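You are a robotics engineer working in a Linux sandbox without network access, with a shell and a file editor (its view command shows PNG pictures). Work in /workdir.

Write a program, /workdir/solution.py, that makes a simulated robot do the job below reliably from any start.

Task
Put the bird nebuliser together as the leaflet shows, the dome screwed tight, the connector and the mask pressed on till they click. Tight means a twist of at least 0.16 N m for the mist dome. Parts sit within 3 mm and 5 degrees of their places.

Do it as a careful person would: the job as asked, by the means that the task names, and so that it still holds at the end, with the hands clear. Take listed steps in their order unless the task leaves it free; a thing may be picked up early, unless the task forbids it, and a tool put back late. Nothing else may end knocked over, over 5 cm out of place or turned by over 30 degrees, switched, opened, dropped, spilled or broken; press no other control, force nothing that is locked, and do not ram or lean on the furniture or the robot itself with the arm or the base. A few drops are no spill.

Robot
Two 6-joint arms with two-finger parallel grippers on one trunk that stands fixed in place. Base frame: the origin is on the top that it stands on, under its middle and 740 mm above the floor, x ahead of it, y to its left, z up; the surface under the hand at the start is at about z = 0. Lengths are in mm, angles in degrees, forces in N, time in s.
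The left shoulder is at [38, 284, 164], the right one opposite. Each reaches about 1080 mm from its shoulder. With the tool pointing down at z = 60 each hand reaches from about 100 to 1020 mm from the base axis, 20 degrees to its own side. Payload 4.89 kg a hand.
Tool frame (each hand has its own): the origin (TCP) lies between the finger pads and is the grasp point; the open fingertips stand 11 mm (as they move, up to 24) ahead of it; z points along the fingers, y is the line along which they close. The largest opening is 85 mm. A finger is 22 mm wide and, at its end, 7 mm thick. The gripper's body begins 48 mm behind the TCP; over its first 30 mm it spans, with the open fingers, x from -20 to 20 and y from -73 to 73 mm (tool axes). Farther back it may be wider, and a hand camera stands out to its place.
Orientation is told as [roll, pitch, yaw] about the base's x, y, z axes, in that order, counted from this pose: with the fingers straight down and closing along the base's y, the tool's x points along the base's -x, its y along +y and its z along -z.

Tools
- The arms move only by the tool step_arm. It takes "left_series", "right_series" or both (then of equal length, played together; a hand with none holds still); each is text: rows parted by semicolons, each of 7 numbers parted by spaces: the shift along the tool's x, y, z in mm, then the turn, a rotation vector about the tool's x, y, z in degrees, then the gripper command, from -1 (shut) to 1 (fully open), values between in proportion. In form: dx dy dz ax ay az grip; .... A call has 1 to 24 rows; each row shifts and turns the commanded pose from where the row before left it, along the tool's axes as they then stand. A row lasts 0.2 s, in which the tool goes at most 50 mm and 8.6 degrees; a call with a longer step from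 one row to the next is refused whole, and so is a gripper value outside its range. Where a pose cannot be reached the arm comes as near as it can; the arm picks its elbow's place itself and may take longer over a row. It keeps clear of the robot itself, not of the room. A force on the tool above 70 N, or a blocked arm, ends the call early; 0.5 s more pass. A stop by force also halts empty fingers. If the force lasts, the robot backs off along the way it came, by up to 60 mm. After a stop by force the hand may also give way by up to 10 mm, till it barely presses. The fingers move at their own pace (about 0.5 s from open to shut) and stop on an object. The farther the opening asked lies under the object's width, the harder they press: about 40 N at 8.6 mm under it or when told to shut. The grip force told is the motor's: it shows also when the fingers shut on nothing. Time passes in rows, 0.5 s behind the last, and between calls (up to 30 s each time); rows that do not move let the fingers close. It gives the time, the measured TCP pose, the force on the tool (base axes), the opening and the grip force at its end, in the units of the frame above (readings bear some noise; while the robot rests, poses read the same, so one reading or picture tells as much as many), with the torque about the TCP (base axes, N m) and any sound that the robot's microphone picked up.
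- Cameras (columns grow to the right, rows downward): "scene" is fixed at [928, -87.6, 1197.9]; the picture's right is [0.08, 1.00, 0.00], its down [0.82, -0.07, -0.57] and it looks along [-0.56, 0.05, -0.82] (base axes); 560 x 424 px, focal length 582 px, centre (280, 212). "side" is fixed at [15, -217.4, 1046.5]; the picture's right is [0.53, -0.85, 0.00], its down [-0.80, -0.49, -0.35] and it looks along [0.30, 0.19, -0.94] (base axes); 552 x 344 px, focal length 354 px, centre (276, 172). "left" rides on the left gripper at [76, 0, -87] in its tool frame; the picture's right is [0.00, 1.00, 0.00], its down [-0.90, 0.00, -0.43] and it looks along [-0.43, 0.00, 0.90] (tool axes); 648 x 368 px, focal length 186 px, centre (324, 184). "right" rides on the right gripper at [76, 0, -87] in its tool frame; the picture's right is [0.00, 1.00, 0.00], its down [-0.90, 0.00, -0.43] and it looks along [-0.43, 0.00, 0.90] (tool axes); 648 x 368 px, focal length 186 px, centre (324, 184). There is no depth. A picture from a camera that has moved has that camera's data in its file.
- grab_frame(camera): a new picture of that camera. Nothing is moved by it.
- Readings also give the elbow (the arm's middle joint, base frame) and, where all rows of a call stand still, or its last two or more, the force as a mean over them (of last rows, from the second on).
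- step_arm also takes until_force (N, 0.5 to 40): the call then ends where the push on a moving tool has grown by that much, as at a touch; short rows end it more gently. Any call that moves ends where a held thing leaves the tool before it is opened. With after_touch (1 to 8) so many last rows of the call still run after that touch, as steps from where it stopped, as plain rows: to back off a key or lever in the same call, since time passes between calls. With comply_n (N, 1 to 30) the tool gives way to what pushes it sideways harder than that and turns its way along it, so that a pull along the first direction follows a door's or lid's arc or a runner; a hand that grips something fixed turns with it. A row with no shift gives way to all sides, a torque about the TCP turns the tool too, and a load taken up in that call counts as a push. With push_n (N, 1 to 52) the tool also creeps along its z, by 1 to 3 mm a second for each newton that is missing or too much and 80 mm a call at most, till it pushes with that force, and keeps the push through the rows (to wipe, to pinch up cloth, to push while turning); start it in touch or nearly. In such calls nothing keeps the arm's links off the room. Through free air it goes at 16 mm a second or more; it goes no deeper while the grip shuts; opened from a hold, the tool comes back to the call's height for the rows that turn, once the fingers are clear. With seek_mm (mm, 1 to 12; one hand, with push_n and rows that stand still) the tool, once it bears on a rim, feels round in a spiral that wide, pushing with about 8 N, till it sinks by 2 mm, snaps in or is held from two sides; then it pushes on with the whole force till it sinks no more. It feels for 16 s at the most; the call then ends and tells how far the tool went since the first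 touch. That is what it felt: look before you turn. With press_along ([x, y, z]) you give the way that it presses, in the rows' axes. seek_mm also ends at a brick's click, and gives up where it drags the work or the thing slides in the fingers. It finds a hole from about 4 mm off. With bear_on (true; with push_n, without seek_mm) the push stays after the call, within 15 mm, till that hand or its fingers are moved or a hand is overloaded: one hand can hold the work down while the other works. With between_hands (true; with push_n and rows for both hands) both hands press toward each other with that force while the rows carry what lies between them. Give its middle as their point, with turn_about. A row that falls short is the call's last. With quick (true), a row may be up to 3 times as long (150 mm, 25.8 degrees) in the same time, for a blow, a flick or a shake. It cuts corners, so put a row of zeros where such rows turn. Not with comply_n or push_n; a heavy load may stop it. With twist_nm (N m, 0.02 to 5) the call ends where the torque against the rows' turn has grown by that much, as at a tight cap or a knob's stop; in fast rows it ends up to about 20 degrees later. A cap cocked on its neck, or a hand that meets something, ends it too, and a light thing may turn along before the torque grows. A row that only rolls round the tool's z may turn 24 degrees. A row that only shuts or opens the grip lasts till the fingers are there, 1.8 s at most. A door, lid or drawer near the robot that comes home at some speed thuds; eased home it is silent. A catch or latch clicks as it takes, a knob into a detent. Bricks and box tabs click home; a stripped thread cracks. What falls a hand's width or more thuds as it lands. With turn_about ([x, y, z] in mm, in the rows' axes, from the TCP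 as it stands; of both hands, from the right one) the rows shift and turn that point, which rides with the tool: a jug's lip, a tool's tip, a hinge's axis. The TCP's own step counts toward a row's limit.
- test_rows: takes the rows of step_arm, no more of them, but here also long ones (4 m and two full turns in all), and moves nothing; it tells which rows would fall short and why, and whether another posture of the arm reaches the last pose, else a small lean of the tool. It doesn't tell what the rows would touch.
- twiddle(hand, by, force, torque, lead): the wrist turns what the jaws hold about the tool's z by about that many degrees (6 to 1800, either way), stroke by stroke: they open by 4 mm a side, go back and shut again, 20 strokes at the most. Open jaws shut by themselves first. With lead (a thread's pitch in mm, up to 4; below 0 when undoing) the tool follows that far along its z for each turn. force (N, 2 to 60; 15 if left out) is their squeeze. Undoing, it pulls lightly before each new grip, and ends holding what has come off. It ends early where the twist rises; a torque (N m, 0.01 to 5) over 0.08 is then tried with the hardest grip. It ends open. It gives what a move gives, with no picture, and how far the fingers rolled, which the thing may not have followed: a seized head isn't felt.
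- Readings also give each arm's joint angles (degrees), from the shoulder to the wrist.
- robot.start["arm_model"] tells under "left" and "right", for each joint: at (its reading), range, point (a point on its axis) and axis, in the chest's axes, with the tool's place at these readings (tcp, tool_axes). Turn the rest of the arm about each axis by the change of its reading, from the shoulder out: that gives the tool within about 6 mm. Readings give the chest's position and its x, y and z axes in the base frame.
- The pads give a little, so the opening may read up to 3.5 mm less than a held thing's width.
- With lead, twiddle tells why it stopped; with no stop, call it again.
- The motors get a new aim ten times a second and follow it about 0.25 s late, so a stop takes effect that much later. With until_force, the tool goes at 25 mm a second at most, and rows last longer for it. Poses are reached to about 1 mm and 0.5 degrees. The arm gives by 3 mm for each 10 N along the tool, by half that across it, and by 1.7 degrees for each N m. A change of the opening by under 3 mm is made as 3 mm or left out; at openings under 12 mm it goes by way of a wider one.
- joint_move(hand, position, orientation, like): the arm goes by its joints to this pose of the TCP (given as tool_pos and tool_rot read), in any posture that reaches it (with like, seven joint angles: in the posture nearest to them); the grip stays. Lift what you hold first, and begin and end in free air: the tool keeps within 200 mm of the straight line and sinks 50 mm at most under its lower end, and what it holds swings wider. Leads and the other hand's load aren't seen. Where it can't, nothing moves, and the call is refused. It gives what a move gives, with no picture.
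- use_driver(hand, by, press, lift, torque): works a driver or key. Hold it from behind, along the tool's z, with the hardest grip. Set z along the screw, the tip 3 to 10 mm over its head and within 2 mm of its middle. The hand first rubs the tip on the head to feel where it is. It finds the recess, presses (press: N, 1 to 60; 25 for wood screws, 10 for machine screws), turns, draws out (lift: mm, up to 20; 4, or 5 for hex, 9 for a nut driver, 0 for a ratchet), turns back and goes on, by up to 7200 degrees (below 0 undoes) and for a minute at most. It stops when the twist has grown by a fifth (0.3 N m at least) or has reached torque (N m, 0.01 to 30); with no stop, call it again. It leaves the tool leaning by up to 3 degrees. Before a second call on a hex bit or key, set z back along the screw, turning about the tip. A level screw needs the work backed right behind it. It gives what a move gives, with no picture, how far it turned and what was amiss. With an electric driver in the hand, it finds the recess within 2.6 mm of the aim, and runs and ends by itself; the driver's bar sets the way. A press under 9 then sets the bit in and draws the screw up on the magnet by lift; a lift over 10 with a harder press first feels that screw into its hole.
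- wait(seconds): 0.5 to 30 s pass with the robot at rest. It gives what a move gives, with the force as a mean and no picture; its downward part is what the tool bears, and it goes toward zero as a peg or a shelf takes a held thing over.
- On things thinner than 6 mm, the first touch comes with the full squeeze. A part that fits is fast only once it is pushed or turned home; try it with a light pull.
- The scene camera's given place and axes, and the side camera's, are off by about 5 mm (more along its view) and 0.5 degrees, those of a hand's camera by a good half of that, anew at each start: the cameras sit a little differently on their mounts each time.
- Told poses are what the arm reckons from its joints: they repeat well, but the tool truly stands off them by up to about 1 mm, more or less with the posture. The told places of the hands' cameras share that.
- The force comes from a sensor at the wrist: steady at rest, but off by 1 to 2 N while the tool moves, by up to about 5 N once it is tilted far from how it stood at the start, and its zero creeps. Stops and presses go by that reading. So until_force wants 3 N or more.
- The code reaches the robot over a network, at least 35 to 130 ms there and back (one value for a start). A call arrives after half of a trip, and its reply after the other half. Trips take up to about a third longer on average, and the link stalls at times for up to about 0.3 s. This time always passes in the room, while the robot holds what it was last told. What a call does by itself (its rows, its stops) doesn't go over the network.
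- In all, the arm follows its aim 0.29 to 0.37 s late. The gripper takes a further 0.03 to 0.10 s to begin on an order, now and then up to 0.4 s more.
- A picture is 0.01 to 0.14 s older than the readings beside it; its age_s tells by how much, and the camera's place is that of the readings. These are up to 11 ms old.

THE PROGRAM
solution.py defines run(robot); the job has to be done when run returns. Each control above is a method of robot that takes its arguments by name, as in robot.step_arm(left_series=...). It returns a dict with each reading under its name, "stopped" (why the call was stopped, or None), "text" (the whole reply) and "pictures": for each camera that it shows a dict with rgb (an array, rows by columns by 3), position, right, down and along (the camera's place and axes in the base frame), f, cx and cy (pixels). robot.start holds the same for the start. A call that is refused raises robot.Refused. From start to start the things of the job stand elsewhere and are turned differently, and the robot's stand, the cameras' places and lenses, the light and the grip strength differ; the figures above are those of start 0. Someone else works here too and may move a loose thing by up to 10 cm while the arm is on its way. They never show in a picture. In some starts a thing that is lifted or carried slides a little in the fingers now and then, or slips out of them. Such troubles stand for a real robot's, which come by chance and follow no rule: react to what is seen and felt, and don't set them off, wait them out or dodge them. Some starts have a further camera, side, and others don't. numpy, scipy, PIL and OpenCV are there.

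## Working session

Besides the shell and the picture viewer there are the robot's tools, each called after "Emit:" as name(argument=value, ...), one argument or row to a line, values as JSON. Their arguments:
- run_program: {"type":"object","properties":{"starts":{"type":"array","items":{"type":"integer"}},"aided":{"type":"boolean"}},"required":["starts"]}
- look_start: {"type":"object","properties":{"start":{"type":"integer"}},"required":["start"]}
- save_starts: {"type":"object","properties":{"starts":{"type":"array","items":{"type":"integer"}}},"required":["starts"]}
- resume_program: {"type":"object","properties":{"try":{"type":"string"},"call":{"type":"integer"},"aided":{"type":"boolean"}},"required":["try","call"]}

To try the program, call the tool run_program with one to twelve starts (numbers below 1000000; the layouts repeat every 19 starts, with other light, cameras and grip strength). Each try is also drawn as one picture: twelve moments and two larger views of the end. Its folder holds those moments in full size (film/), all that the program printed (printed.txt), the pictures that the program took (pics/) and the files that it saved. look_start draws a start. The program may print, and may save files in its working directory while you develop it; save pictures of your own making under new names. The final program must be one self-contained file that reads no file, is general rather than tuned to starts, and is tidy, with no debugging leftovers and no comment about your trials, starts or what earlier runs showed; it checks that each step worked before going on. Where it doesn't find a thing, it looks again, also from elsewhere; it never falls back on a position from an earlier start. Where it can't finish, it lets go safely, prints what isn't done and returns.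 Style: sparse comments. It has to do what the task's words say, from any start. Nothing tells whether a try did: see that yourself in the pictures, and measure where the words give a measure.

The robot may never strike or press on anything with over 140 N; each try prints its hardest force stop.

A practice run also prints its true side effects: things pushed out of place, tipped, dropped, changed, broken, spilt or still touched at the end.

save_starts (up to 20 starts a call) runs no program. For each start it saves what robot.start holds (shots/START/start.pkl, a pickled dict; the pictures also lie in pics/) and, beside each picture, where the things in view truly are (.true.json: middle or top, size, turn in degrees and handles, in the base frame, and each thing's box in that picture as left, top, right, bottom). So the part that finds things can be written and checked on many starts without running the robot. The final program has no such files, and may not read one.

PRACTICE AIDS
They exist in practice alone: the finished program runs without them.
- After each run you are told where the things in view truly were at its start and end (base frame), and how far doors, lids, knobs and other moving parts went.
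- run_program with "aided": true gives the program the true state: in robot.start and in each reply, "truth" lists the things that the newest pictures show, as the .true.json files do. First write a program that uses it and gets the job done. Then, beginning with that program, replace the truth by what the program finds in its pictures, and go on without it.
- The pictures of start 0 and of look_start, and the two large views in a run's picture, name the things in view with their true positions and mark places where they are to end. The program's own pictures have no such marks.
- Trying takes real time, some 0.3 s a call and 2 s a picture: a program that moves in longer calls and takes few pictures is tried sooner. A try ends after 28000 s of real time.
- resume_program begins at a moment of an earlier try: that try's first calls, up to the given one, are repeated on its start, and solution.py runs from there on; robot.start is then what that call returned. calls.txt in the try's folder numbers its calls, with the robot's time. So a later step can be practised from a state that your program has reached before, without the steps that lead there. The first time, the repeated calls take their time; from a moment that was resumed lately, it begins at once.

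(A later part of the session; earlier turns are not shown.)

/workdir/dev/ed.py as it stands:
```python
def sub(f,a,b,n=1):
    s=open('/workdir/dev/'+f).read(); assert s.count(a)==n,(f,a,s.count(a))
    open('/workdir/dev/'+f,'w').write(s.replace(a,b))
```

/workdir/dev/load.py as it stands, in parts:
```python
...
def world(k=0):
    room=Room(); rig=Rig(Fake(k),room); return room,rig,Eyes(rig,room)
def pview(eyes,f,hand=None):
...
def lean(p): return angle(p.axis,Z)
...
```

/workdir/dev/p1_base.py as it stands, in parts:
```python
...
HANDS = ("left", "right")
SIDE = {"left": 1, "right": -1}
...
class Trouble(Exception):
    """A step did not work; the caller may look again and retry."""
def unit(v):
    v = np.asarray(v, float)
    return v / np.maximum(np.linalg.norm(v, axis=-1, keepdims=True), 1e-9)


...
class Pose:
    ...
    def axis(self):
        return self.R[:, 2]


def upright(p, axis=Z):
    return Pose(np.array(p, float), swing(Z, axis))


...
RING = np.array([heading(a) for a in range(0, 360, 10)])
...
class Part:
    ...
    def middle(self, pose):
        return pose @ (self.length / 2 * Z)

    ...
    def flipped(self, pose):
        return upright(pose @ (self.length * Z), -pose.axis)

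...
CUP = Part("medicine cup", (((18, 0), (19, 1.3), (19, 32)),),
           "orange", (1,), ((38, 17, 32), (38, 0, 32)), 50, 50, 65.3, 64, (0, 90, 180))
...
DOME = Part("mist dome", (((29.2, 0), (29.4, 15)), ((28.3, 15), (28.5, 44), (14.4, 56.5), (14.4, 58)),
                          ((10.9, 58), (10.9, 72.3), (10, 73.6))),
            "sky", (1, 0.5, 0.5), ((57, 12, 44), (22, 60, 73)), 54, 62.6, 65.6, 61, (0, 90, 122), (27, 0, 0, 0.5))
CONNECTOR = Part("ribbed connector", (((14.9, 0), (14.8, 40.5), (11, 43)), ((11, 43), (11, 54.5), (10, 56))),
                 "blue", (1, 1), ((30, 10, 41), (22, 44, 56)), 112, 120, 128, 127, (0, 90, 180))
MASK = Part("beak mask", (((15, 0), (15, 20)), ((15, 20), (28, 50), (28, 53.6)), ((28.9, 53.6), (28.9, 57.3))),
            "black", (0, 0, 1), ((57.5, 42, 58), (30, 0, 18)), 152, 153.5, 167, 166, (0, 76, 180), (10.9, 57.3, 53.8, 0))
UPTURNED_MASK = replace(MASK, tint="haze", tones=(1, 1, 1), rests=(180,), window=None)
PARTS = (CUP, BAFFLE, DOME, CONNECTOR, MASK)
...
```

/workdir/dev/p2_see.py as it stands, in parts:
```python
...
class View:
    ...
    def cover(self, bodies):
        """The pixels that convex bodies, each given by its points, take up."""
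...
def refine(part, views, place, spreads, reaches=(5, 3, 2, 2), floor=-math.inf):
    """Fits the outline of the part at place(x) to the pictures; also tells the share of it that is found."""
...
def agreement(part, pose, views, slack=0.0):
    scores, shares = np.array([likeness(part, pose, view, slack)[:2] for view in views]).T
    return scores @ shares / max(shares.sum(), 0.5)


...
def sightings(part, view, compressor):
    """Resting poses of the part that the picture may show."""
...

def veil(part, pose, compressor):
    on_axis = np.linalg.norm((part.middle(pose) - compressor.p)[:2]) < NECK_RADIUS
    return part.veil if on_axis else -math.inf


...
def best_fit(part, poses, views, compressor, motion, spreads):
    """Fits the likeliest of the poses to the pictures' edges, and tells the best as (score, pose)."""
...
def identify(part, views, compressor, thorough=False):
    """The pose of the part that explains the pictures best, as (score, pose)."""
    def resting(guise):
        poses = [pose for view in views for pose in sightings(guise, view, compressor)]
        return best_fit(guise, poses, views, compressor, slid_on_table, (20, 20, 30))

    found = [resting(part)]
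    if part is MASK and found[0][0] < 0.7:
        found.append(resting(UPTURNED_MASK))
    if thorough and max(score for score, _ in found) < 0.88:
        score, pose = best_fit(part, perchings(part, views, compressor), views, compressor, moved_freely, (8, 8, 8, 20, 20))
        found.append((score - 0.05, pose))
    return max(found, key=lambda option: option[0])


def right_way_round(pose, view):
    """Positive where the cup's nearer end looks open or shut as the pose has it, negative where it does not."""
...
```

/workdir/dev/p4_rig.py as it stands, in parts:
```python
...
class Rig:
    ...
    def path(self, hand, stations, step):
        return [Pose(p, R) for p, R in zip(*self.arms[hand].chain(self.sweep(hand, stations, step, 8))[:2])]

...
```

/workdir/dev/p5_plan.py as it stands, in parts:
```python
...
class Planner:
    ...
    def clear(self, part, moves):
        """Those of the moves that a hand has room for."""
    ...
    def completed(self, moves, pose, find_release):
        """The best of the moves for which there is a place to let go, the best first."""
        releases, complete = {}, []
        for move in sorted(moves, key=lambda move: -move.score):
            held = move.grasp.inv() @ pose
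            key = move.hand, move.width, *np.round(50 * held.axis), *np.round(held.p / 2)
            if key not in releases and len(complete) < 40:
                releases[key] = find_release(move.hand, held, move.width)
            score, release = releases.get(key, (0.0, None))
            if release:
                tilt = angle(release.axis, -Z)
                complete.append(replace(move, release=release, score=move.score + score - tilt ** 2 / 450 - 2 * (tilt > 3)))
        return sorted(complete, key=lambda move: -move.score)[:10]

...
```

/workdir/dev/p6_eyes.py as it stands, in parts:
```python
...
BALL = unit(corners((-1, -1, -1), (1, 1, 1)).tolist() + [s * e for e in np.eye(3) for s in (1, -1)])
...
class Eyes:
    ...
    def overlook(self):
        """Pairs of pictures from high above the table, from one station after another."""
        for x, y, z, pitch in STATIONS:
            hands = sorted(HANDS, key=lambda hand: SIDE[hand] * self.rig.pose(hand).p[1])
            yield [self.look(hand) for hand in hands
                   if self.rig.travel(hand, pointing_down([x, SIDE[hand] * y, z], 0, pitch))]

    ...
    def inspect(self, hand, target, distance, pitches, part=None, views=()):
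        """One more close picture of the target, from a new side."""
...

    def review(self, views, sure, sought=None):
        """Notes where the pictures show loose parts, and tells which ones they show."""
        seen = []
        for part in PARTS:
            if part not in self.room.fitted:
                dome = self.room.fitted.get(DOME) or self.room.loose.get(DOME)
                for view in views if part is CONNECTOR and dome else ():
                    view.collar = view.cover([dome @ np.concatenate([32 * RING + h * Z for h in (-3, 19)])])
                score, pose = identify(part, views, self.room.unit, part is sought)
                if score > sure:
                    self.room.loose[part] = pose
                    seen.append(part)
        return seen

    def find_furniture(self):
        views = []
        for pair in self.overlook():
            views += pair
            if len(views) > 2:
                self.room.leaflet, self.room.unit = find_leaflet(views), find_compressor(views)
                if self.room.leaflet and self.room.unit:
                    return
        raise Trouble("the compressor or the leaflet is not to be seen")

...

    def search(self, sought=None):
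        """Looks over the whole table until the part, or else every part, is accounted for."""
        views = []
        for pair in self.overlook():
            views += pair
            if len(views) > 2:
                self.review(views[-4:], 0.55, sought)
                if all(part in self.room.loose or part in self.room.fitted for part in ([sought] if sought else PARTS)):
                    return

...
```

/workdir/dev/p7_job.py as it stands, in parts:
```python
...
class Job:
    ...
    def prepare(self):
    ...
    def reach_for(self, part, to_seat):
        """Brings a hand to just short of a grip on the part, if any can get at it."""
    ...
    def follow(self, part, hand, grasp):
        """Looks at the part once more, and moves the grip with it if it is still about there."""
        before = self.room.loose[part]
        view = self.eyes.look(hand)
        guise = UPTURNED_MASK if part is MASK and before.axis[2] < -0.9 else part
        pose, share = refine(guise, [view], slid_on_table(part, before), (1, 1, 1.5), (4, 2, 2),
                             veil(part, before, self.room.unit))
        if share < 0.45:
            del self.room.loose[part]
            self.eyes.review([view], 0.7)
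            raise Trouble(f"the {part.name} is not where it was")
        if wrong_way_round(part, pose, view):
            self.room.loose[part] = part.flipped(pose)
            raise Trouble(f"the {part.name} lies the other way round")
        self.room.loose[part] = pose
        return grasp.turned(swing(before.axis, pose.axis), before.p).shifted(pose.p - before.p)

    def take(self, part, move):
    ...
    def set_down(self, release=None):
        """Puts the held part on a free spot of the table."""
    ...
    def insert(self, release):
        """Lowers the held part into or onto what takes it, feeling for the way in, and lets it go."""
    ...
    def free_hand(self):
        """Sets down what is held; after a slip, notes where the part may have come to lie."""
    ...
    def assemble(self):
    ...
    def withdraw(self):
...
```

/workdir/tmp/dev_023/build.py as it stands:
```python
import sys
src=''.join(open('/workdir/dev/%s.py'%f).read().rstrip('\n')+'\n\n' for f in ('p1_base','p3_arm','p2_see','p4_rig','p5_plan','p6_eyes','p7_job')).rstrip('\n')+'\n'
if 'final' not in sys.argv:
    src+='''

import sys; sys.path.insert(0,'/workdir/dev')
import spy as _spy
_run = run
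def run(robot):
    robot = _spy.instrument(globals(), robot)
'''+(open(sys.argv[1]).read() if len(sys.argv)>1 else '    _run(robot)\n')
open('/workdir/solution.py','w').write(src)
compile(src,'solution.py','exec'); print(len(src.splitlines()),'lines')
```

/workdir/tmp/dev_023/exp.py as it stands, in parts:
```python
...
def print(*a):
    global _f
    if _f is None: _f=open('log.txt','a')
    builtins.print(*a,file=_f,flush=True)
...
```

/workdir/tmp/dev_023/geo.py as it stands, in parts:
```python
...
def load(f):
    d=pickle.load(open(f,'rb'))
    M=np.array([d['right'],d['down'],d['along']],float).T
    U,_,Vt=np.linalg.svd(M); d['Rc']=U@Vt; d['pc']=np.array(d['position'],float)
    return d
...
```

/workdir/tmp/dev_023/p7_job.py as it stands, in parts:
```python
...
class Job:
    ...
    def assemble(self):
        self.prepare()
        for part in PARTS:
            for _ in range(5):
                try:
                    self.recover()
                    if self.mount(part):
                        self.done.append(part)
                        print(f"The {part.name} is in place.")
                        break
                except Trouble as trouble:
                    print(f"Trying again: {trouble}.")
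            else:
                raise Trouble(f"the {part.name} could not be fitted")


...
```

```bash
cd /workdir; cat > tmp/t3.py <<'E'
exec(open('/workdir/dev/load.py').read())
room,rig,eyes=world(0); rng=np.random.default_rng(1)
for d in sorted(glob.glob('/workdir/runs/'+sys.argv[1])):
    fs=sorted(glob.glob(d+'/v*.pkl'))[:70]; n=0
    for i in rng.permutation(np.arange(5,len(fs)-1))[:16]:
        vs=[pview(eyes,f) for f in fs[i:i+2]]
        if any(v.hold for v in vs) or not vs[1].truth or len({len(v.raw['job']['fitted']) for v in vs})>1 or len(room.fitted)==5: continue
        T={**vs[0].truth,**vs[1].truth}
        dome = room.fitted.get(DOME) or room.loose.get(DOME)
        for part in PARTS[len(room.fitted):]:
            for view in vs if part is CONNECTOR and dome else ():
                view.collar = view.cover([dome @ np.concatenate([32 * RING + h * Z for h in (-3, 19)])])
            t0=time.time(); sc,p=identify(part,vs,room.unit,part is PARTS[len(room.fitted)]); t=T.get(part.name); n+=1
            if sc>0.5 and (not t or np.linalg.norm(part.middle(p)-t['centre'])>20): print(fs[i][-16:],len(room.fitted),part.name,'%.2f'%sc,part.middle(p).round(),round(lean(p)),t and (t['centre'],t['tilt']),'%.1fs'%(time.time()-t0),flush=True)
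    print(d[-8:],n,flush=True)
E
(timeout 560 python3 tmp/t3.py '023_*' > tmp/o1 &  timeout 560 python3 tmp/t3.py '026_*' > tmp/o2; wait); cat tmp/o1 tmp/o2
```

```text
start10/v043.pkl 2 beak mask 0.54 [ 396. -633.   29.] 180 ([205.0, -312.0, 30.0], 0) 0.8s
start10/v033.pkl 2 beak mask 0.62 [388. 650.  29.] 180 ([205.0, -312.0, 30.0], 0) 1.0s
start10/v050.pkl 3 beak mask 0.62 [142. 656.  29.] 180 ([205.0, -312.0, 30.0], 0) 1.2s
start10/v009.pkl 0 mist dome 0.51 [ 379. -170.   29.] 90 ([322.0, -186.0, 29.0], 90) 1.9s
start10/v009.pkl 0 beak mask 0.58 [ 791. -250.   29.] 180 ([205.0, -312.0, 30.0], 0) 2.3s
start10/v062.pkl 3 beak mask 0.55 [183. -69.  22.] 76 ([205.0, -312.0, 30.0], 0) 1.3s
_start10 40
start11/v010.pkl 0 ribbed connector 0.56 [89. 63. 15.] 90 ([204.0, 298.0, 15.0], 90) 0.4s
start11/v032.pkl 2 beak mask 0.60 [ 170. -598.   29.] 180 ([290.0, -22.0, 30.0], 0) 1.2s
start11/v025.pkl 1 beak mask 0.68 [ 617. -329.   29.] 0 ([290.0, -22.0, 30.0], 0) 1.3s
_start11 42
start12/v023.pkl 1 beak mask 0.52 [413.  11.  22.] 76 ([388.0, -47.0, 30.0], 0) 1.2s
start12/v041.pkl 3 beak mask 0.58 [258. 358.  22.] 76 ([388.0, -47.0, 30.0], 0) 1.9s
start12/v009.pkl 0 mist dome 0.56 [208.  19.  28.] 122 ([229.0, 9.0, 29.0], 90) 0.9s
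start12/v009.pkl 0 beak mask 0.57 [ 394. -542.   29.] 180 ([388.0, -47.0, 30.0], 0) 0.9s
start12/v024.pkl 1 beak mask 0.51 [-80. -79.  29.] 180 ([388.0, -47.0, 30.0], 0) 1.3s
_start12 39
start13/v023.pkl 1 mist dome 0.52 [118.  28.  37.] 0 ([86.0, -150.0, 29.0], 90) 1.0s
start13/v023.pkl 1 beak mask 0.55 [ 256. -205.   22.] 76 ([283.0, -246.0, 30.0], 0) 0.8s
start13/v043.pkl 2 beak mask 0.54 [312. 609.  29.] 180 ([283.0, -246.0, 30.0], 0) 0.9s
start13/v042.pkl 2 beak mask 0.55 [721. 589.  22.] 76 ([283.0, -246.0, 30.0], 0) 0.9s
start13/v024.pkl 1 mist dome 0.52 [115.  30.  37.] 0 ([86.0, -150.0, 29.0], 90) 1.6s
_start13 46
start14/v023.pkl 1 beak mask 0.52 [ 579. -374.   29.] 0 ([305.0, -83.0, 30.0], 0) 0.9s
start14/v040.pkl 3 beak mask 0.52 [541. 522.  29.] 0 ([305.0, -83.0, 30.0], 0) 1.3s
start14/v034.pkl 3 beak mask 0.51 [237.  44.  22.] 76 ([305.0, -83.0, 30.0], 0) 0.9s
_start14 40
start15/v032.pkl 1 beak mask 0.52 [ 809. -460.   29.] 180 ([433.0, 49.0, 30.0], 0) 1.2s
_start15 51
_start2/v039.pkl 3 beak mask 0.56 [368. 617.  29.] 180 ([411.0, -114.0, 30.0], 0) 0.8s
_start2/v032.pkl 2 beak mask 0.51 [639. 485.  29.] 0 ([411.0, -114.0, 30.0], 0) 0.8s
_start2/v029.pkl 2 beak mask 0.55 [297. 614.  29.] 180 ([411.0, -114.0, 30.0], 0) 0.8s
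3_start2 54
_start4/v032.pkl 2 ribbed connector 0.53 [243. -27.  15.] 90 ([235.0, -1.0, 15.0], 90) 0.3s
_start4/v029.pkl 2 beak mask 0.52 [176. -72.  29.] 180 ([180.0, -109.0, 30.0], 0) 1.2s
3_start4 49
_start6/v009.pkl 0 mist dome 0.56 [132. 149.  29.] 90 ([337.0, -311.0, 29.0], 90) 0.5s
_start6/v012.pkl 0 beak mask 0.57 [ 334. -296.   29.] 180 ([175.0, -196.0, 30.0], 0) 0.8s
_start6/v053.pkl 3 beak mask 0.57 [257. 666.  29.] 180 ([175.0, -196.0, 30.0], 0) 0.7s
3_start6 40
_start7/v029.pkl 2 beak mask 0.55 [345. 616.  29.] 180 ([165.0, -223.0, 30.0], 0) 0.7s
_start7/v013.pkl 0 ribbed connector 0.51 [ 416. -139.   15.] 90 ([219.0, 128.0, 15.0], 90) 0.4s
_start7/v013.pkl 0 beak mask 0.51 [273.  92.  29.] 180 ([165.0, -223.0, 30.0], 0) 1.0s
_start7/v008.pkl 0 beak mask 0.55 [293. 627.  29.] 180 ([165.0, -223.0, 30.0], 0) 0.7s
_start7/v036.pkl 3 beak mask 0.62 [ 640. -687.   29.] 180 ([165.0, -222.0, 30.0], 0) 1.1s
3_start7 33
_start8/v045.pkl 3 beak mask 0.55 [570. 341.  29.] 0 ([424.0, -291.0, 30.0], 0) 0.7s
_start8/v041.pkl 3 beak mask 0.55 [ 756. -595.   29.] 180 ([424.0, -291.0, 30.0], 0) 1.1s
_start8/v040.pkl 3 beak mask 0.55 [ 756. -595.   29.] 180 ([424.0, -291.0, 30.0], 0) 1.0s
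_start8/v017.pkl 0 mist dome 0.53 [442.  -9.  37.] 0 ([434.0, 14.0, 29.0], 90) 1.0s
_start8/v017.pkl 0 beak mask 0.53 [835. 261.  29.] 180 ([424.0, -291.0, 30.0], 0) 0.8s
_start8/v018.pkl 0 beak mask 0.50 [-50. 673.  22.] 76 ([424.0, -291.0, 30.0], 0) 0.9s
_start8/v006.pkl 0 ribbed connector 0.56 [432. -35.  15.] 90 ([434.0, 174.0, 15.0], 90) 0.6s
_start8/v006.pkl 0 beak mask 0.57 [ 649. -601.   29.] 180 ([424.0, -291.0, 30.0], 0) 0.8s
_start8/v032.pkl 2 mist dome 0.60 [448. 198.  37.] 0 ([381.0, -139.0, 37.0], 0) 1.4s
3_start8 41
_start9/v011.pkl 0 beak mask 0.56 [ 461. -342.   29.] 180 ([446.0, -315.0, 30.0], 0) 1.1s
_start9/v019.pkl 0 beak mask 0.61 [749. 600.  29.] 180 ([446.0, -315.0, 30.0], 0) 1.5s
3_start9 33
start38/v067.pkl 1 beak mask 0.57 [334. 603.  29.] 180 ([410.0, -330.0, 30.0], 0) 1.0s
start38/v030.pkl 0 beak mask 0.58 [708. 452.  29.] 0 ([410.0, -330.0, 30.0], 0) 1.5s
start38/v031.pkl 0 beak mask 0.59 [367. 616.  29.] 180 ([410.0, -330.0, 30.0], 0) 1.1s
start38/v045.pkl 0 beak mask 0.57 [ 775. -687.   29.] 180 ([410.0, -330.0, 30.0], 0) 1.6s
_start38 74
start39/v026.pkl 1 mist baffle 1.00 [230. -64.  12.] 0 ([283.0, -134.0, 13.0], 0) 0.3s
start39/v016.pkl 0 beak mask 0.95 [ 267. -202.   22.] 76 ([263.0, -156.0, 30.0], 0) 0.9s
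_start39 69
start40/v050.pkl 3 beak mask 0.52 [684. 125.  29.] 0 ([411.0, -114.0, 30.0], 0) 1.1s
start40/v026.pkl 1 beak mask 0.55 [650. 280.  29.] 0 ([411.0, -114.0, 30.0], 0) 1.4s
_start40 54
start41/v024.pkl 1 beak mask 0.53 [262. 324.  29.] 180 ([147.0, -263.0, 30.0], 0) 1.0s
start41/v013.pkl 0 beak mask 0.52 [354.  70.  29.] 180 ([147.0, -263.0, 30.0], 0) 1.3s
start41/v019.pkl 0 beak mask 0.50 [521. 308.  29.] 0 ([147.0, -263.0, 30.0], 0) 0.8s
start41/v007.pkl 0 beak mask 0.55 [ 132. -149.   29.] 180 ([147.0, -263.0, 30.0], 0) 1.5s
start41/v023.pkl 1 beak mask 0.52 [259. 429.  29.] 0 ([147.0, -263.0, 30.0], 0) 0.8s
start41/v038.pkl 3 beak mask 0.63 [759. 632.  29.] 180 ([147.0, -263.0, 30.0], 0) 0.3s
_start41 37
start42/v050.pkl 2 beak mask 0.59 [ 457. -385.   29.] 0 ([180.0, -109.0, 30.0], 0) 1.5s
start42/v064.pkl 2 ribbed connector 0.63 [212.  15.  15.] 90 ([235.0, -1.0, 15.0], 90) 0.5s
start42/v065.pkl 2 beak mask 0.50 [ 388. -119.   29.] 0 ([180.0, -109.0, 30.0], 0) 0.7s
start42/v008.pkl 0 beak mask 0.77 [130. -44.  22.] 76 ([180.0, -109.0, 30.0], 0) 0.9s
_start42 67
start43/v032.pkl 2 beak mask 0.71 [296. 197.  29.] 180 ([300.0, -23.0, 30.0], 1) 0.8s
start43/v041.pkl 3 beak mask 0.50 [771. 497.  29.] 180 ([300.0, -23.0, 30.0], 1) 1.1s
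start43/v042.pkl 3 beak mask 0.50 [771. 497.  29.] 180 ([300.0, -23.0, 30.0], 1) 0.8s
_start43 35
start44/v021.pkl 0 beak mask 0.53 [722. 621.  29.] 180 ([175.0, -196.0, 30.0], 0) 1.0s
start44/v006.pkl 0 beak mask 0.55 [ 350. -298.   29.] 180 ([175.0, -196.0, 30.0], 0) 1.2s
start44/v013.pkl 0 ribbed connector 0.53 [ 372. -323.   28.] 0 ([114.0, 133.0, 15.0], 90) 0.4s
start44/v013.pkl 0 beak mask 0.51 [716. 614.  29.] 180 ([175.0, -196.0, 30.0], 0) 0.9s
start44/v035.pkl 0 beak mask 0.52 [209. 268.  22.] 76 ([175.0, -196.0, 30.0], 0) 1.5s
start44/v019.pkl 0 beak mask 0.55 [276. 673.  29.] 180 ([175.0, -196.0, 30.0], 0) 0.9s
_start44 45
start45/v008.pkl 0 beak mask 0.54 [506. 191.  29.] 180 ([165.0, -223.0, 30.0], 0) 1.2s
start45/v007.pkl 0 beak mask 0.59 [ 502. -524.   29.] 0 ([165.0, -223.0, 30.0], 0) 1.4s
start45/v037.pkl 3 beak mask 0.57 [ 574. -675.   29.] 180 ([165.0, -223.0, 30.0], 0) 0.9s
_start45 32
start46/v046.pkl 2 beak mask 0.63 [ 420. -247.   29.] 180 ([424.0, -291.0, 30.0], 0) 0.9s
start46/v044.pkl 2 beak mask 0.53 [262. 714.  29.] 180 ([424.0, -291.0, 30.0], 0) 1.0s
start46/v053.pkl 2 beak mask 0.54 [ 648. -598.   29.] 180 ([424.0, -291.0, 30.0], 0) 0.6s
start46/v054.pkl 2 beak mask 0.54 [ 648. -598.   29.] 180 ([424.0, -291.0, 30.0], 0) 0.5s
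_start46 54
start47/v011.pkl 0 beak mask 0.60 [ 181. -633.   29.] 180 ([446.0, -315.0, 30.0], 0) 1.2s
start47/v048.pkl 0 beak mask 0.56 [ 348. -649.   29.] 180 ([446.0, -315.0, 30.0], 0) 1.2s
start47/v030.pkl 0 beak mask 0.54 [373.  57.  22.] 76 ([446.0, -315.0, 30.0], 0) 1.4s
start47/v049.pkl 0 medicine cup 0.73 [266.  57.  66.] 0 ([296.0, 61.0, 66.0], 0) 0.6s
start47/v049.pkl 0 beak mask 0.68 [362. 650.  29.] 180 ([446.0, -315.0, 30.0], 0) 1.1s
start47/v017.pkl 0 beak mask 0.55 [ 401. -650.   29.] 180 ([446.0, -315.0, 30.0], 0) 1.3s
start47/v033.pkl 0 beak mask 0.64 [307.  47.  72.] 76 ([446.0, -315.0, 30.0], 0) 1.1s
start47/v019.pkl 0 beak mask 0.53 [720. 585.  29.] 180 ([446.0, -315.0, 30.0], 0) 1.1s
_start47 70
start48/v013.pkl 0 ribbed connector 0.53 [ 350. -177.   15.] 90 ([197.0, 105.0, 15.0], 90) 0.4s
start48/v066.pkl 3 beak mask 0.55 [306. 672.  29.] 180 ([205.0, -312.0, 30.0], 0) 1.0s
start48/v063.pkl 2 beak mask 0.53 [ 582. -340.   29.] 0 ([205.0, -312.0, 30.0], 0) 1.3s
start48/v011.pkl 0 beak mask 0.57 [ -84. -281.   29.] 180 ([205.0, -312.0, 30.0], 0) 1.3s
start48/v056.pkl 2 beak mask 0.50 [320. -83.  22.] 76 ([205.0, -312.0, 30.0], 0) 0.7s
start48/v025.pkl 0 beak mask 0.51 [ 321. -168.   29.] 180 ([205.0, -312.0, 30.0], 0) 1.2s
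start48/v069.pkl 3 beak mask 0.51 [235.  45.  22.] 76 ([205.0, -312.0, 30.0], 0) 1.6s
_start48 59
start55/v034.pkl 1 mist baffle 0.87 [64. 45. 12.] 0 ([106.0, 204.0, 13.0], 0) 0.2s
_start55 54
```

```bash
cd /workdir; cat > tmp/t3.py <<'E'
exec(open('/workdir/dev/load.py').read())
import re
room,rig,eyes=world(0)
for d in sorted(glob.glob('/workdir/runs/'+sys.argv[1])):
    pics=[]
    for l in open(d+'/log.txt'):
        m=re.search(r'pic v(\d+) (\w+)',l)
        if m: pics.append(int(m[1]))
        if 'identify' in l: break
    vs=[pview(eyes,'%s/v%03d.pkl'%(d,k)) for k in pics[-4:]]; T={}
    for v in vs: T.update(v.truth)
    out=[]
    for part in PARTS:
        dome = room.loose.get(DOME)
        for view in vs if part is CONNECTOR and dome else ():
            view.collar = view.cover([dome @ np.concatenate([32 * RING + h * Z for h in (-3, 19)])])
        sc,p=identify(part,vs,room.unit); t=T.get(part.name)
        if p: room.loose[part]=p
        out.append('%.2f%s'%(sc,'' if p and t and np.linalg.norm(part.middle(p)-t['centre'])<10 else '!'))
    print(d[-7:],*out,flush=True)
E
(timeout 560 python3 tmp/t3.py '023_*' > tmp/o1 &  timeout 560 python3 tmp/t3.py '026_*' > tmp/o2; wait); paste tmp/o1 tmp/o2; python3 - <<'E'
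import json,glob
for k in range(0,19,3):
    for f in glob.glob('/workdir/shots/%d/pics/*scene*.true.json'%k):
        d=json.load(open(f)); d=d if isinstance(d,list) else d.get('things',d)
        print(k,[(t['name'],t.get('centre'),t.get('size')) for t in d if isinstance(t,dict) and t['name'] not in('medicine cup','mist baffle','mist dome','ribbed connector','beak mask')][:6])
E
```

```text
start10 0.88 0.99 0.87 0.98 0.87	start38 0.90 0.77 0.93 0.96 0.90
start11 0.89 0.96 0.87 0.95 0.97	start39 0.80 0.82 0.85 0.86 0.89
start12 0.81 0.91 0.88 0.86 0.96	start40 0.86 0.84 0.81 0.85 0.95
start13 0.69 0.82 0.78 0.85 0.80	start41 0.84 0.81 0.87 0.78 0.94
start14 0.84 0.98 0.87 0.92 0.85	start42 0.67 0.70 0.72 0.70 0.76
start15 0.83 0.93 0.90 0.89 0.95	start43 0.88 0.90 0.94 0.92 0.99
_start2 0.85 0.90 0.81 0.95 0.95	start44 0.74 0.69 0.70 0.79 0.75
_start4 0.88 0.80 0.90 0.88 0.97	start45 0.86 0.91 0.86 0.91 0.87
_start6 0.87 0.88 0.84 0.95 0.94	start46 0.85 0.83 0.83 0.92 0.85
_start7 0.78 0.84 0.87 0.92 0.78	start47 0.94 0.95 0.89 0.96 0.96
_start8 0.83 0.91 0.84 0.87 0.94	start48 0.83 0.81 0.74 0.84 0.81
_start9 0.93 0.85 0.85 0.96 0.87	start55 0.93 0.98 0.85 0.97 0.85
0 [('leaflet', [582.0, -63.0, 133.0], [420.0, 193.0, 265.0])]
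3 [('leaflet', [507.0, -44.0, 133.0], [420.0, 193.0, 265.0])]
6 [('leaflet', [520.0, 18.0, 133.0], [420.0, 193.0, 265.0]), ('leaflet', [848.0, 10.0, 133.0], [420.0, 193.0, 265.0])]
9 [('leaflet', [465.0, 141.0, 133.0], [420.0, 193.0, 265.0])]
12 [('leaflet', [593.0, 219.0, 133.0], [420.0, 193.0, 265.0])]
15 [('leaflet', [619.0, 47.0, 133.0], [420.0, 193.0, 265.0])]
18 [('leaflet', [619.0, 8.0, 133.0], [420.0, 193.0, 265.0])]
```

```bash
cd /workdir; cat > tmp/t.py <<'E'
import sys; sys.path.insert(0,'/workdir/dev')
from ed import sub
sub('p2_see.py','''    if part is MASK and found[0][0] < 0.7:''','''    if thorough and part is MASK and found[0][0] < 0.8:''')
s=open('/workdir/dev/p6_eyes.py').read()
a=s.index('    def review('); b=s.index('    def find_furniture')
s=s[:a]+'''    def review(self, views, sure, sought=None):
        """Notes where the pictures show loose parts that are missing or have moved."""
        for part in PARTS[len(self.room.fitted):]:
            dome, known = self.room.fitted.get(DOME) or self.room.loose.get(DOME), self.room.loose.get(part)
            for view in views if part is CONNECTOR and dome else ():
                view.collar = view.cover([dome @ np.concatenate([32 * RING + h * Z for h in (-3, 19)])])
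            if not known or agreement(guise(part, known), known, views, 0.1) < 0.6:
                score, pose = identify(part, views, self.room.unit, part is sought)
                if score > (0.8 if known else sure):
                    self.room.loose[part] = pose

'''+s[b:]
a=s.index('    def search(')
s=s[:a]+'''    def search(self, sought=None, empty=()):
        """Looks over the table, but for the spots known to be empty, until the part or every part is found."""
        views, sure = [], 0.66
        for pair in self.overlook():
            for view in pair:
                view.hidden |= view.cover([spot + 30 * BALL for spot in empty])
            views += pair
            if len(views) > 2:
                self.review(views[-4:], sure, sought)
                if all(part in self.room.loose for part in ([sought] if sought else PARTS)):
                    return
                sure -= 0.03

    def nearer_hand(self, point):
        return min(HANDS, key=lambda hand: np.linalg.norm(self.rig.pose(hand).p - point) / 4 - SIDE[hand] * point[1])

    def locate(self, part):
        """Finds the loose part, and measures its pose from close by."""
        empty = []
        for attempt in range(5):
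            if part not in self.room.loose:
                self.search(part, empty[1:])
            before = self.room.loose.setdefault(part, upright(self.room.unit.p + part.start * Z))
            target, views = part.middle(before), []
            hand = self.nearer_hand(target)
            for _ in range(2):
                views.append(self.inspect(hand, target, 190, (-22, 40, 10), part, views))
            del self.room.loose[part]
            self.review(views, 0.7, part)
            pose = self.room.loose.get(part)
            if not pose:
                empty.append(target)
            elif np.linalg.norm(part.middle(pose) - target) < 50:
                if part is CUP and sum(right_way_round(pose, view) for view in views) < -0.2 * pose.axis @ before.axis:
                    self.room.loose[part] = CUP.flipped(pose)
                return
        raise Trouble(f"the {part.name} is not to be seen")
'''
s=s.replace('for attempt in range(5)','for _ in range(5)')
open('/workdir/dev/p6_eyes.py','w').write(s)
sub('p2_see.py','''def veil(part''','''def guise(part, pose):
    """Upside down, the mask hides its black ring and shows only as a haze."""
    return UPTURNED_MASK if part is MASK and pose.axis[2] < -0.9 else part


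def veil(part''')
sub('p2_see.py','''    def resting(guise):
        poses = [pose for view in views for pose in sightings(guise, view, compressor)]
        return best_fit(guise, poses,''','''    def resting(looks):
        poses = [pose for view in views for pose in sightings(looks, view, compressor)]
        return best_fit(looks, poses,''')
sub('p7_job.py','''        guise = UPTURNED_MASK if part is MASK and before.axis[2] < -0.9 else part
        pose, share = refine(guise, [view]''','''        pose, share = refine(guise(part, before), [view]''')
E
python3 tmp/t.py
cat > tmp/mischief.py <<'E'
    import os
    k=int(os.getcwd().split('start')[1]); plan=PLANS[k%len(PLANS)]
    job=Job(robot); N={p.name[-4:]:p for p in PARTS}
    job.prepare(); real=Planner.leans; rc=Planner.landing
    for name,leans in plan:
        part=N[name]
        for lean in leans:
          for attempt in range(3):
            try:
                Planner.leans=staticmethod(lambda part:(lean,)); Planner.landing=lambda s,h,p,held,w,spot,aw=None:rc(s,h,p,held,w,spot)
                job.free_hand(); job.eyes.locate(part); m=job.reach_for(part,False)
                if not m: print('no move',name,lean); break
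                job.take(part,m); job.set_down(m.release); print('!!! turned',name,lean); break
            except Trouble as t: print('mischief trouble',t)
    Planner.leans=staticmethod(real); Planner.landing=rc
    job.free_hand(); job.room.loose.clear(); job.eyes.search(); job.prepare=lambda:None
    try: job.assemble()
    except Trouble as t: print('Stopped',t)
    job.withdraw()
PLANS=[[(' cup',(90,)),('mask',(76,180))],[(' cup',(90,180)),('ffle',(126,))],[('ctor',(180,)),('mask',(76,180))],[('ffle',(126,180)),(' cup',(90,)),('mask',(76,))]]
E
python3 dev/build.py tmp/mischief.py; timeout 500 python3 dev/mc.py drop 1 > tmp/mc_drop.txt; grep -c . tmp/mc_drop.txt; grep -E "NO GRIP|LOOP|NOWAY" tmp/mc_drop.txt | cut -c1-150
```

```text
1677 lines
95
1 ffle [417. 131.  14.] lean 126 dir -88 gap 12 NO GRIP
3  cup [196.  48.  16.] lean 180 dir 90 gap 4 lS w38 s16 t0/0 v142 0.4s | lS w38 s16 t0/0 v142 0.3s | lS w38 s16 t0/0 v142 0.3s | lS w38 s16 t0/0 v142
3 ffle [359. -93.  12.] lean 180 dir 90 gap 42 lS w38 s16 t20/34 v127 0.4s | rS w38 s16 t45/56 v119 1.0s NOWAY | lD w18 s16 t0/0 v34 0.3s
4  cup [275. -67.  16.] lean 180 dir 90 gap 5 rS w38 s16 t0/0 v142 0.8s | rS w38 s16 t0/0 v142 0.4s | rS w38 s16 t0/0 v142 0.4s | rS w38 s16 t0/0 v142
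5 ctor [418. 175.  28.] lean 180 dir 90 gap 18 lS w30 s16 t0/0 v142 0.5s | lS w30 s16 t0/0 v142 0.4s | lS w30 s16 t0/0 v142 0.4s | lS w30 s16 t0/0 v14
5 mask [425. 173.  29.] lean 180 dir 90 gap 10 lS w30 s16 t0/0 v148 0.5s | lS w30 s16 t0/0 v148 0.4s | lS w30 s16 t0/0 v148 0.4s | lS w30 s16 t0/0 v14
8 mask [219. -86.  29.] lean 180 dir 90 gap 79 lS w30 s16 t0/0 v148 0.4s | lS w30 s16 t0/0 v148 0.4s | lS w30 s16 t0/0 v148 0.4s | lS w30 s16 t0/0 v14
9 mask [217. -94.  29.] lean 180 dir 90 gap 23 rS w30 s16 t0/0 v148 0.6s | rS w30 s16 t0/0 v148 0.4s | rS w30 s16 t0/0 v148 0.4s | rS w30 s16 t0/0 v14
10  cup [450. -15.  16.] lean 180 dir 90 gap 20 lS w38 s16 t0/0 v142 0.5s | lS w38 s16 t0/0 v142 0.4s | lS w38 s16 t0/0 v142 0.4s | lS w38 s16 t0/0 v1
13 ctor [117. -93.  28.] lean 180 dir 90 gap 37 lS w30 s16 t0/0 v142 0.6s | lS w30 s16 t0/0 v142 0.4s | lS w30 s16 t0/0 v142 0.4s | lS w30 s16 t0/0 v1
14 ffle [450.  50.  12.] lean 180 dir 90 gap 45 lS w38 s16 t20/34 v127 0.5s | lS w38 s16 t45/56 v119 1.0s NOWAY | rD w18 s16 t0/0 v34 0.3s
14 ctor [413.  45.  28.] lean 180 dir 90 gap 12 rS w30 s16 t0/0 v142 0.6s | rS w30 s16 t0/0 v142 0.4s | rS w30 s16 t0/0 v142 0.4s | rS w30 s16 t0/0 v1
15 mask [434. -83.  29.] lean 180 dir 90 gap 43 lS w30 s16 t0/0 v148 0.5s | lS w30 s16 t0/0 v148 0.4s | lS w30 s16 t0/0 v148 0.4s | lS w30 s16 t0/0 v1
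17 mask [ 83. -22.  22.] lean 76 dir -96 gap 16 NO GRIP
```

```bash
cd /workdir; cat > tmp/t.py <<'E'
import sys; sys.path.insert(0,'/workdir/dev')
from ed import sub
sub('p5_plan.py',"if key not in releases and len(complete) < 40:","if key not in releases and sum(bool(release) for _, release in releases.values()) < 30:")
E
python3 tmp/t.py; python3 dev/build.py tmp/mischief.py; (timeout 560 python3 dev/mc.py drop 1 > tmp/o1 & timeout 560 python3 dev/mc.py drop 2 > tmp/o2; wait); cat tmp/o1 tmp/o2 | wc -l; grep -hE "NO GRIP|LOOP|NOWAY" tmp/o1 tmp/o2 | cut -c1-170
```

```text
1677 lines
190
1 ffle [417. 131.  14.] lean 126 dir -88 gap 12 NO GRIP
3 ffle [359. -93.  12.] lean 180 dir 90 gap 42 lS w38 s16 t20/34 v127 0.5s | rS w38 s16 t45/56 v119 1.1s NOWAY | lD w18 s16 t0/0 v34 0.4s
9 mask [217. -94.  29.] lean 180 dir 90 gap 23 rS w30 s16 t0/0 v148 0.8s | rS w30 s16 t0/0 v148 0.6s | rS w30 s16 t0/0 v148 0.6s | rS w30 s16 t0/0 v148 0.6s | LOOP
14 ffle [450.  50.  12.] lean 180 dir 90 gap 45 lS w38 s16 t20/34 v127 0.7s | lS w38 s16 t45/56 v119 1.1s NOWAY | rD w18 s16 t0/0 v34 0.4s
17 mask [ 83. -22.  22.] lean 76 dir -96 gap 16 NO GRIP
1 dome [238.  60.  28.] lean 122 dir -72 gap 2 NO GRIP
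6 ctor [141.  51.  15.] lean 90 dir -82 gap 12 NO GRIP
9 ffle [159. -73.  12.] lean 180 dir 90 gap 37 rS w38 s16 t20/34 v127 0.7s | rS w38 s16 t45/56 v119 1.0s NOWAY | rD w18 s16 t0/0 v34 0.3s
16 ffle [ 40. -80.  14.] lean 126 dir -150 gap 20 NO GRIP
```

Emit:
run_program(
  starts=[60,61,62,63,64,65,66,67],
  aided=true,
)

```text
start 60: the program crashed; ended at 207 s after 166 calls; force stops 0; side effects: none; picture: runs/027_start60/film.png
truly, at the start (base frame, mm): medicine cup middle [338.0, 280.0, 16.0], turned 89.0 degrees; mist baffle middle [294.0, -146.0, 13.0], turned 107.0 degrees; mist dome middle [136.0, -177.0, 29.0], turned 0.0 degrees; ribbed connector middle [261.0, 308.0, 15.0], turned -6.0 degrees; beak mask middle [147.0, -263.0, 30.0], turned 76.0 degrees; leaflet middle [507.0, -44.0, 133.0], turned -76.0 degrees
truly, at the end (base frame, mm): medicine cup middle [420.0, 277.0, 19.0], turned -90.0 degrees; mist baffle middle [294.0, -146.0, 13.0], turned 107.0 degrees; mist dome middle [136.0, -177.0, 29.0], turned 0.0 degrees; ribbed connector middle [261.0, 308.0, 15.0], turned -6.0 degrees; beak mask middle [299.0, -302.0, 23.0], turned -160.0 degrees; leaflet middle [507.0, -44.0, 133.0], turned -76.0 degrees
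!!! turned  cup 90
!!! turned mask 76
no move mask 180
Traceback (most recent call last):
  File "solution.py", line 1674, in run
    try: job.assemble()
         ~~~~~~~~~~~~^^
  File "solution.py", line 1626, in assemble
    self.advance(part)
    ~~~~~~~~~~~~^^^^^^
  File "solution.py", line 1596, in advance
    move = self.reach_for(part, to_seat=not (unsure and room.on_stack(part)))
  File "/workdir/dev/spy.py", line 56, in g
    t=time.time(); r=f(*a,**k); m=after(r,*a,**k)
                                  ~~~~~^^^^^^^^^^
TypeError: instrument.<locals>.<lambda>() got an unexpected keyword argument 'to_seat'

start 61: the program crashed; ended at 234 s after 179 calls; force stops 0; side effects: none; picture: runs/027_start61/film.png
truly, at the start (base frame, mm): medicine cup middle [310.0, 183.0, 16.0], turned -20.0 degrees; mist baffle middle [392.0, -67.0, 13.0], turned -26.0 degrees; mist dome middle [352.0, -227.0, 29.0], turned 54.0 degrees; ribbed connector middle [235.0, -1.0, 15.0], turned 52.0 degrees; beak mask middle [180.0, -109.0, 30.0], turned 59.0 degrees; leaflet middle [608.0, -49.0, 133.0], turned -70.0 degrees
truly, at the end (base frame, mm): medicine cup middle [299.0, 261.0, 19.0], turned 0.0 degrees; mist baffle middle [392.0, -67.0, 13.0], turned -26.0 degrees; mist dome middle [352.0, -227.0, 29.0], turned 54.0 degrees; ribbed connector middle [235.0, -1.0, 15.0], turned 52.0 degrees; beak mask middle [180.0, -109.0, 30.0], turned 59.0 degrees; leaflet middle [608.0, -49.0, 133.0], turned -70.0 degrees
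mischief trouble the medicine cup is not where it was
!!! turned  cup 90
!!! turned  cup 180
no move ffle 126
Traceback (most recent call last):
  File "solution.py", line 1674, in run
    try: job.assemble()
         ~~~~~~~~~~~~^^
  File "solution.py", line 1626, in assemble
    self.advance(part)
    ~~~~~~~~~~~~^^^^^^
  File "solution.py", line 1596, in advance
    move = self.reach_for(part, to_seat=not (unsure and room.on_stack(part)))
  File "/workdir/dev/spy.py", line 56, in g
    t=time.time(); r=f(*a,**k); m=after(r,*a,**k)
                                  ~~~~~^^^^^^^^^^
TypeError: instrument.<locals>.<lambda>() got an unexpected keyword argument 'to_seat'

start 62: the program crashed; ended at 210 s after 165 calls; force stops 0; side effects: none; picture: runs/027_start62/film.png
truly, at the start (base frame, mm): medicine cup middle [397.0, 253.0, 16.0], turned 137.0 degrees; mist baffle middle [250.0, -187.0, 13.0], turned 76.0 degrees; mist dome middle [426.0, -227.0, 29.0], turned -179.0 degrees; ribbed connector middle [298.0, 266.0, 15.0], turned -132.0 degrees; beak mask middle [300.0, -23.0, 30.0], turned 98.0 degrees; leaflet middle [610.0, 123.0, 133.0], turned -97.0 degrees
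truly, at the end (base frame, mm): medicine cup middle [397.0, 253.0, 16.0], turned 137.0 degrees; mist baffle middle [250.0, -187.0, 13.0], turned 76.0 degrees; mist dome middle [426.0, -227.0, 29.0], turned -179.0 degrees; ribbed connector middle [340.0, 381.0, 28.0], turned 29.0 degrees; beak mask middle [149.0, -49.0, 23.0], turned -3.0 degrees; leaflet middle [610.0, 123.0, 133.0], turned -97.0 degrees
!!! turned ctor 180
!!! turned mask 76
no move mask 180
Traceback (most recent call last):
  File "solution.py", line 1674, in run
    try: job.assemble()
         ~~~~~~~~~~~~^^
  File "solution.py", line 1626, in assemble
    self.advance(part)
    ~~~~~~~~~~~~^^^^^^
  File "solution.py", line 1596, in advance
    move = self.reach_for(part, to_seat=not (unsure and room.on_stack(part)))
  File "/workdir/dev/spy.py", line 56, in g
    t=time.time(); r=f(*a,**k); m=after(r,*a,**k)
                                  ~~~~~^^^^^^^^^^
TypeError: instrument.<locals>.<lambda>() got an unexpected keyword argument 'to_seat'

start 63: the program crashed; ended at 208 s after 175 calls; force stops 0; side effects: none; picture: runs/027_start63/film.png
truly, at the start (base frame, mm): medicine cup middle [187.0, 284.0, 16.0], turned 142.0 degrees; mist baffle middle [341.0, -192.0, 13.0], turned -72.0 degrees; mist dome middle [337.0, -311.0, 29.0], turned 178.0 degrees; ribbed connector middle [114.0, 133.0, 15.0], turned -38.0 degrees; beak mask middle [175.0, -196.0, 30.0], turned 36.0 degrees; leaflet middle [520.0, 18.0, 133.0], turned -89.0 degrees; leaflet middle [848.0, 10.0, 133.0], turned 90.0 degrees
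truly, at the end (base frame, mm): medicine cup middle [279.0, 260.0, 19.0], turned -120.0 degrees; mist baffle middle [341.0, -192.0, 13.0], turned -72.0 degrees; mist dome middle [337.0, -311.0, 29.0], turned 178.0 degrees; ribbed connector middle [114.0, 133.0, 15.0], turned -38.0 degrees; beak mask middle [177.0, -177.0, 23.0], turned 144.0 degrees; leaflet middle [520.0, 18.0, 133.0], turned -89.0 degrees
no move ffle 126
no move ffle 180
!!! turned  cup 90
!!! turned mask 76
Traceback (most recent call last):
  File "solution.py", line 1674, in run
    try: job.assemble()
         ~~~~~~~~~~~~^^
  File "solution.py", line 1626, in assemble
    self.advance(part)
    ~~~~~~~~~~~~^^^^^^
  File "solution.py", line 1596, in advance
    move = self.reach_for(part, to_seat=not (unsure and room.on_stack(part)))
  File "/workdir/dev/spy.py", line 56, in g
    t=time.time(); r=f(*a,**k); m=after(r,*a,**k)
                                  ~~~~~^^^^^^^^^^
TypeError: instrument.<locals>.<lambda>() got an unexpected keyword argument 'to_seat'

start 64: the program crashed; ended at 278 s after 224 calls; force stops 0; side effects: none; picture: runs/027_start64/film.png
truly, at the start (base frame, mm): medicine cup middle [340.0, 220.0, 16.0], turned 156.0 degrees; mist baffle middle [286.0, 133.0, 13.0], turned -69.0 degrees; mist dome middle [380.0, -147.0, 29.0], turned -167.0 degrees; ribbed connector middle [219.0, 128.0, 15.0], turned 58.0 degrees; beak mask middle [165.0, -223.0, 30.0], turned 66.0 degrees; leaflet middle [545.0, -73.0, 133.0], turned -91.0 degrees; leaflet middle [898.0, -40.0, 133.0], turned 90.0 degrees
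truly, at the end (base frame, mm): medicine cup middle [341.0, 265.0, 19.0], turned 90.0 degrees; mist baffle middle [286.0, 133.0, 13.0], turned -69.0 degrees; mist dome middle [380.0, -147.0, 29.0], turned -167.0 degrees; ribbed connector middle [219.0, 128.0, 15.0], turned 58.0 degrees; beak mask middle [262.0, -236.0, 30.0], turned -38.0 degrees; leaflet middle [545.0, -73.0, 133.0], turned -91.0 degrees
!!! turned  cup 90
!!! turned mask 76
!!! turned mask 180
Traceback (most recent call last):
  File "solution.py", line 1674, in run
    try: job.assemble()
         ~~~~~~~~~~~~^^
  File "solution.py", line 1626, in assemble
    self.advance(part)
    ~~~~~~~~~~~~^^^^^^
  File "solution.py", line 1596, in advance
    move = self.reach_for(part, to_seat=not (unsure and room.on_stack(part)))
  File "/workdir/dev/spy.py", line 56, in g
    t=time.time(); r=f(*a,**k); m=after(r,*a,**k)
                                  ~~~~~^^^^^^^^^^
TypeError: instrument.<locals>.<lambda>() got an unexpected keyword argument 'to_seat'

start 65: the program crashed; ended at 203 s after 164 calls; force stops 0; side effects: none; picture: runs/027_start65/film.png
truly, at the start (base frame, mm): medicine cup middle [432.0, 297.0, 16.0], turned 123.0 degrees; mist baffle middle [358.0, -86.0, 13.0], turned 86.0 degrees; mist dome middle [434.0, 14.0, 29.0], turned 70.0 degrees; ribbed connector middle [434.0, 174.0, 15.0], turned 173.0 degrees; beak mask middle [424.0, -291.0, 30.0], turned 71.0 degrees; leaflet middle [611.0, 40.0, 133.0], turned -91.0 degrees
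truly, at the end (base frame, mm): medicine cup middle [384.0, 319.0, 19.0], turned 0.0 degrees; mist baffle middle [358.0, -86.0, 13.0], turned 86.0 degrees; mist dome middle [434.0, 14.0, 29.0], turned 70.0 degrees; ribbed connector middle [434.0, 174.0, 15.0], turned 173.0 degrees; beak mask middle [424.0, -291.0, 30.0], turned 71.0 degrees; leaflet middle [611.0, 40.0, 133.0], turned -91.0 degrees
!!! turned  cup 90
!!! turned  cup 180
no move ffle 126
Traceback (most recent call last):
  File "solution.py", line 1674, in run
    try: job.assemble()
         ~~~~~~~~~~~~^^
  File "solution.py", line 1626, in assemble
    self.advance(part)
    ~~~~~~~~~~~~^^^^^^
  File "solution.py", line 1596, in advance
    move = self.reach_for(part, to_seat=not (unsure and room.on_stack(part)))
  File "/workdir/dev/spy.py", line 56, in g
    t=time.time(); r=f(*a,**k); m=after(r,*a,**k)
                                  ~~~~~^^^^^^^^^^
TypeError: instrument.<locals>.<lambda>() got an unexpected keyword argument 'to_seat'

start 66: the program crashed; ended at 240 s after 207 calls; force stops 0; side effects: none; picture: runs/027_start66/film.png
truly, at the start (base frame, mm): medicine cup middle [290.0, 195.0, 16.0], turned -48.0 degrees; mist baffle middle [287.0, -238.0, 13.0], turned 120.0 degrees; mist dome middle [79.0, -130.0, 29.0], turned -123.0 degrees; ribbed connector middle [132.0, 218.0, 15.0], turned 5.0 degrees; beak mask middle [446.0, -315.0, 30.0], turned 164.0 degrees; leaflet middle [466.0, 141.0, 133.0], turned -94.0 degrees
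truly, at the end (base frame, mm): medicine cup middle [290.0, 195.0, 16.0], turned -48.0 degrees; mist baffle middle [287.0, -238.0, 13.0], turned 120.0 degrees; mist dome middle [79.0, -130.0, 29.0], turned -123.0 degrees; ribbed connector middle [141.0, 180.0, 15.0], turned 150.0 degrees; beak mask middle [423.0, -325.0, 30.0], turned -72.0 degrees; leaflet middle [466.0, 141.0, 133.0], turned -94.0 degrees
!!! turned ctor 180
!!! turned mask 76
!!! turned mask 180
Traceback (most recent call last):
  File "solution.py", line 1674, in run
    try: job.assemble()
         ~~~~~~~~~~~~^^
  File "solution.py", line 1626, in assemble
    self.advance(part)
    ~~~~~~~~~~~~^^^^^^
  File "solution.py", line 1596, in advance
    move = self.reach_for(part, to_seat=not (unsure and room.on_stack(part)))
  File "/workdir/dev/spy.py", line 56, in g
    t=time.time(); r=f(*a,**k); m=after(r,*a,**k)
                                  ~~~~~^^^^^^^^^^
TypeError: instrument.<locals>.<lambda>() got an unexpected keyword argument 'to_seat'

start 67: the program crashed; ended at 285 s after 232 calls; force stops 0; side effects: none; picture: runs/027_start67/film.png
truly, at the start (base frame, mm): medicine cup middle [425.0, 146.0, 16.0], turned -85.0 degrees; mist baffle middle [111.0, 1.0, 13.0], turned 52.0 degrees; mist dome middle [322.0, -186.0, 29.0], turned -163.0 degrees; ribbed connector middle [197.0, 105.0, 15.0], turned -50.0 degrees; beak mask middle [205.0, -312.0, 30.0], turned -58.0 degrees; leaflet middle [606.0, 118.0, 133.0], turned -98.0 degrees
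truly, at the end (base frame, mm): medicine cup middle [258.0, 238.0, 19.0], turned 60.0 degrees; mist baffle middle [111.0, 1.0, 13.0], turned 52.0 degrees; mist dome middle [322.0, -186.0, 29.0], turned -163.0 degrees; ribbed connector middle [197.0, 105.0, 15.0], turned -50.0 degrees; beak mask middle [319.0, -344.0, 23.0], turned 77.0 degrees; leaflet middle [606.0, 118.0, 133.0], turned -98.0 degrees
no move ffle 126
no move ffle 180
mischief trouble stopped in row 8 (left hand): the held thing left the tool
!!! turned  cup 90
!!! turned mask 76
Traceback (most recent call last):
  File "solution.py", line 1674, in run
    try: job.assemble()
         ~~~~~~~~~~~~^^
  File "solution.py", line 1626, in assemble
    self.advance(part)
    ~~~~~~~~~~~~^^^^^^
  File "solution.py", line 1596, in advance
    move = self.reach_for(part, to_seat=not (unsure and room.on_stack(part)))
  File "/workdir/dev/spy.py", line 56, in g
    t=time.time(); r=f(*a,**k); m=after(r,*a,**k)
                                  ~~~~~^^^^^^^^^^
TypeError: instrument.<locals>.<lambda>() got an unexpected keyword argument 'to_seat'
```

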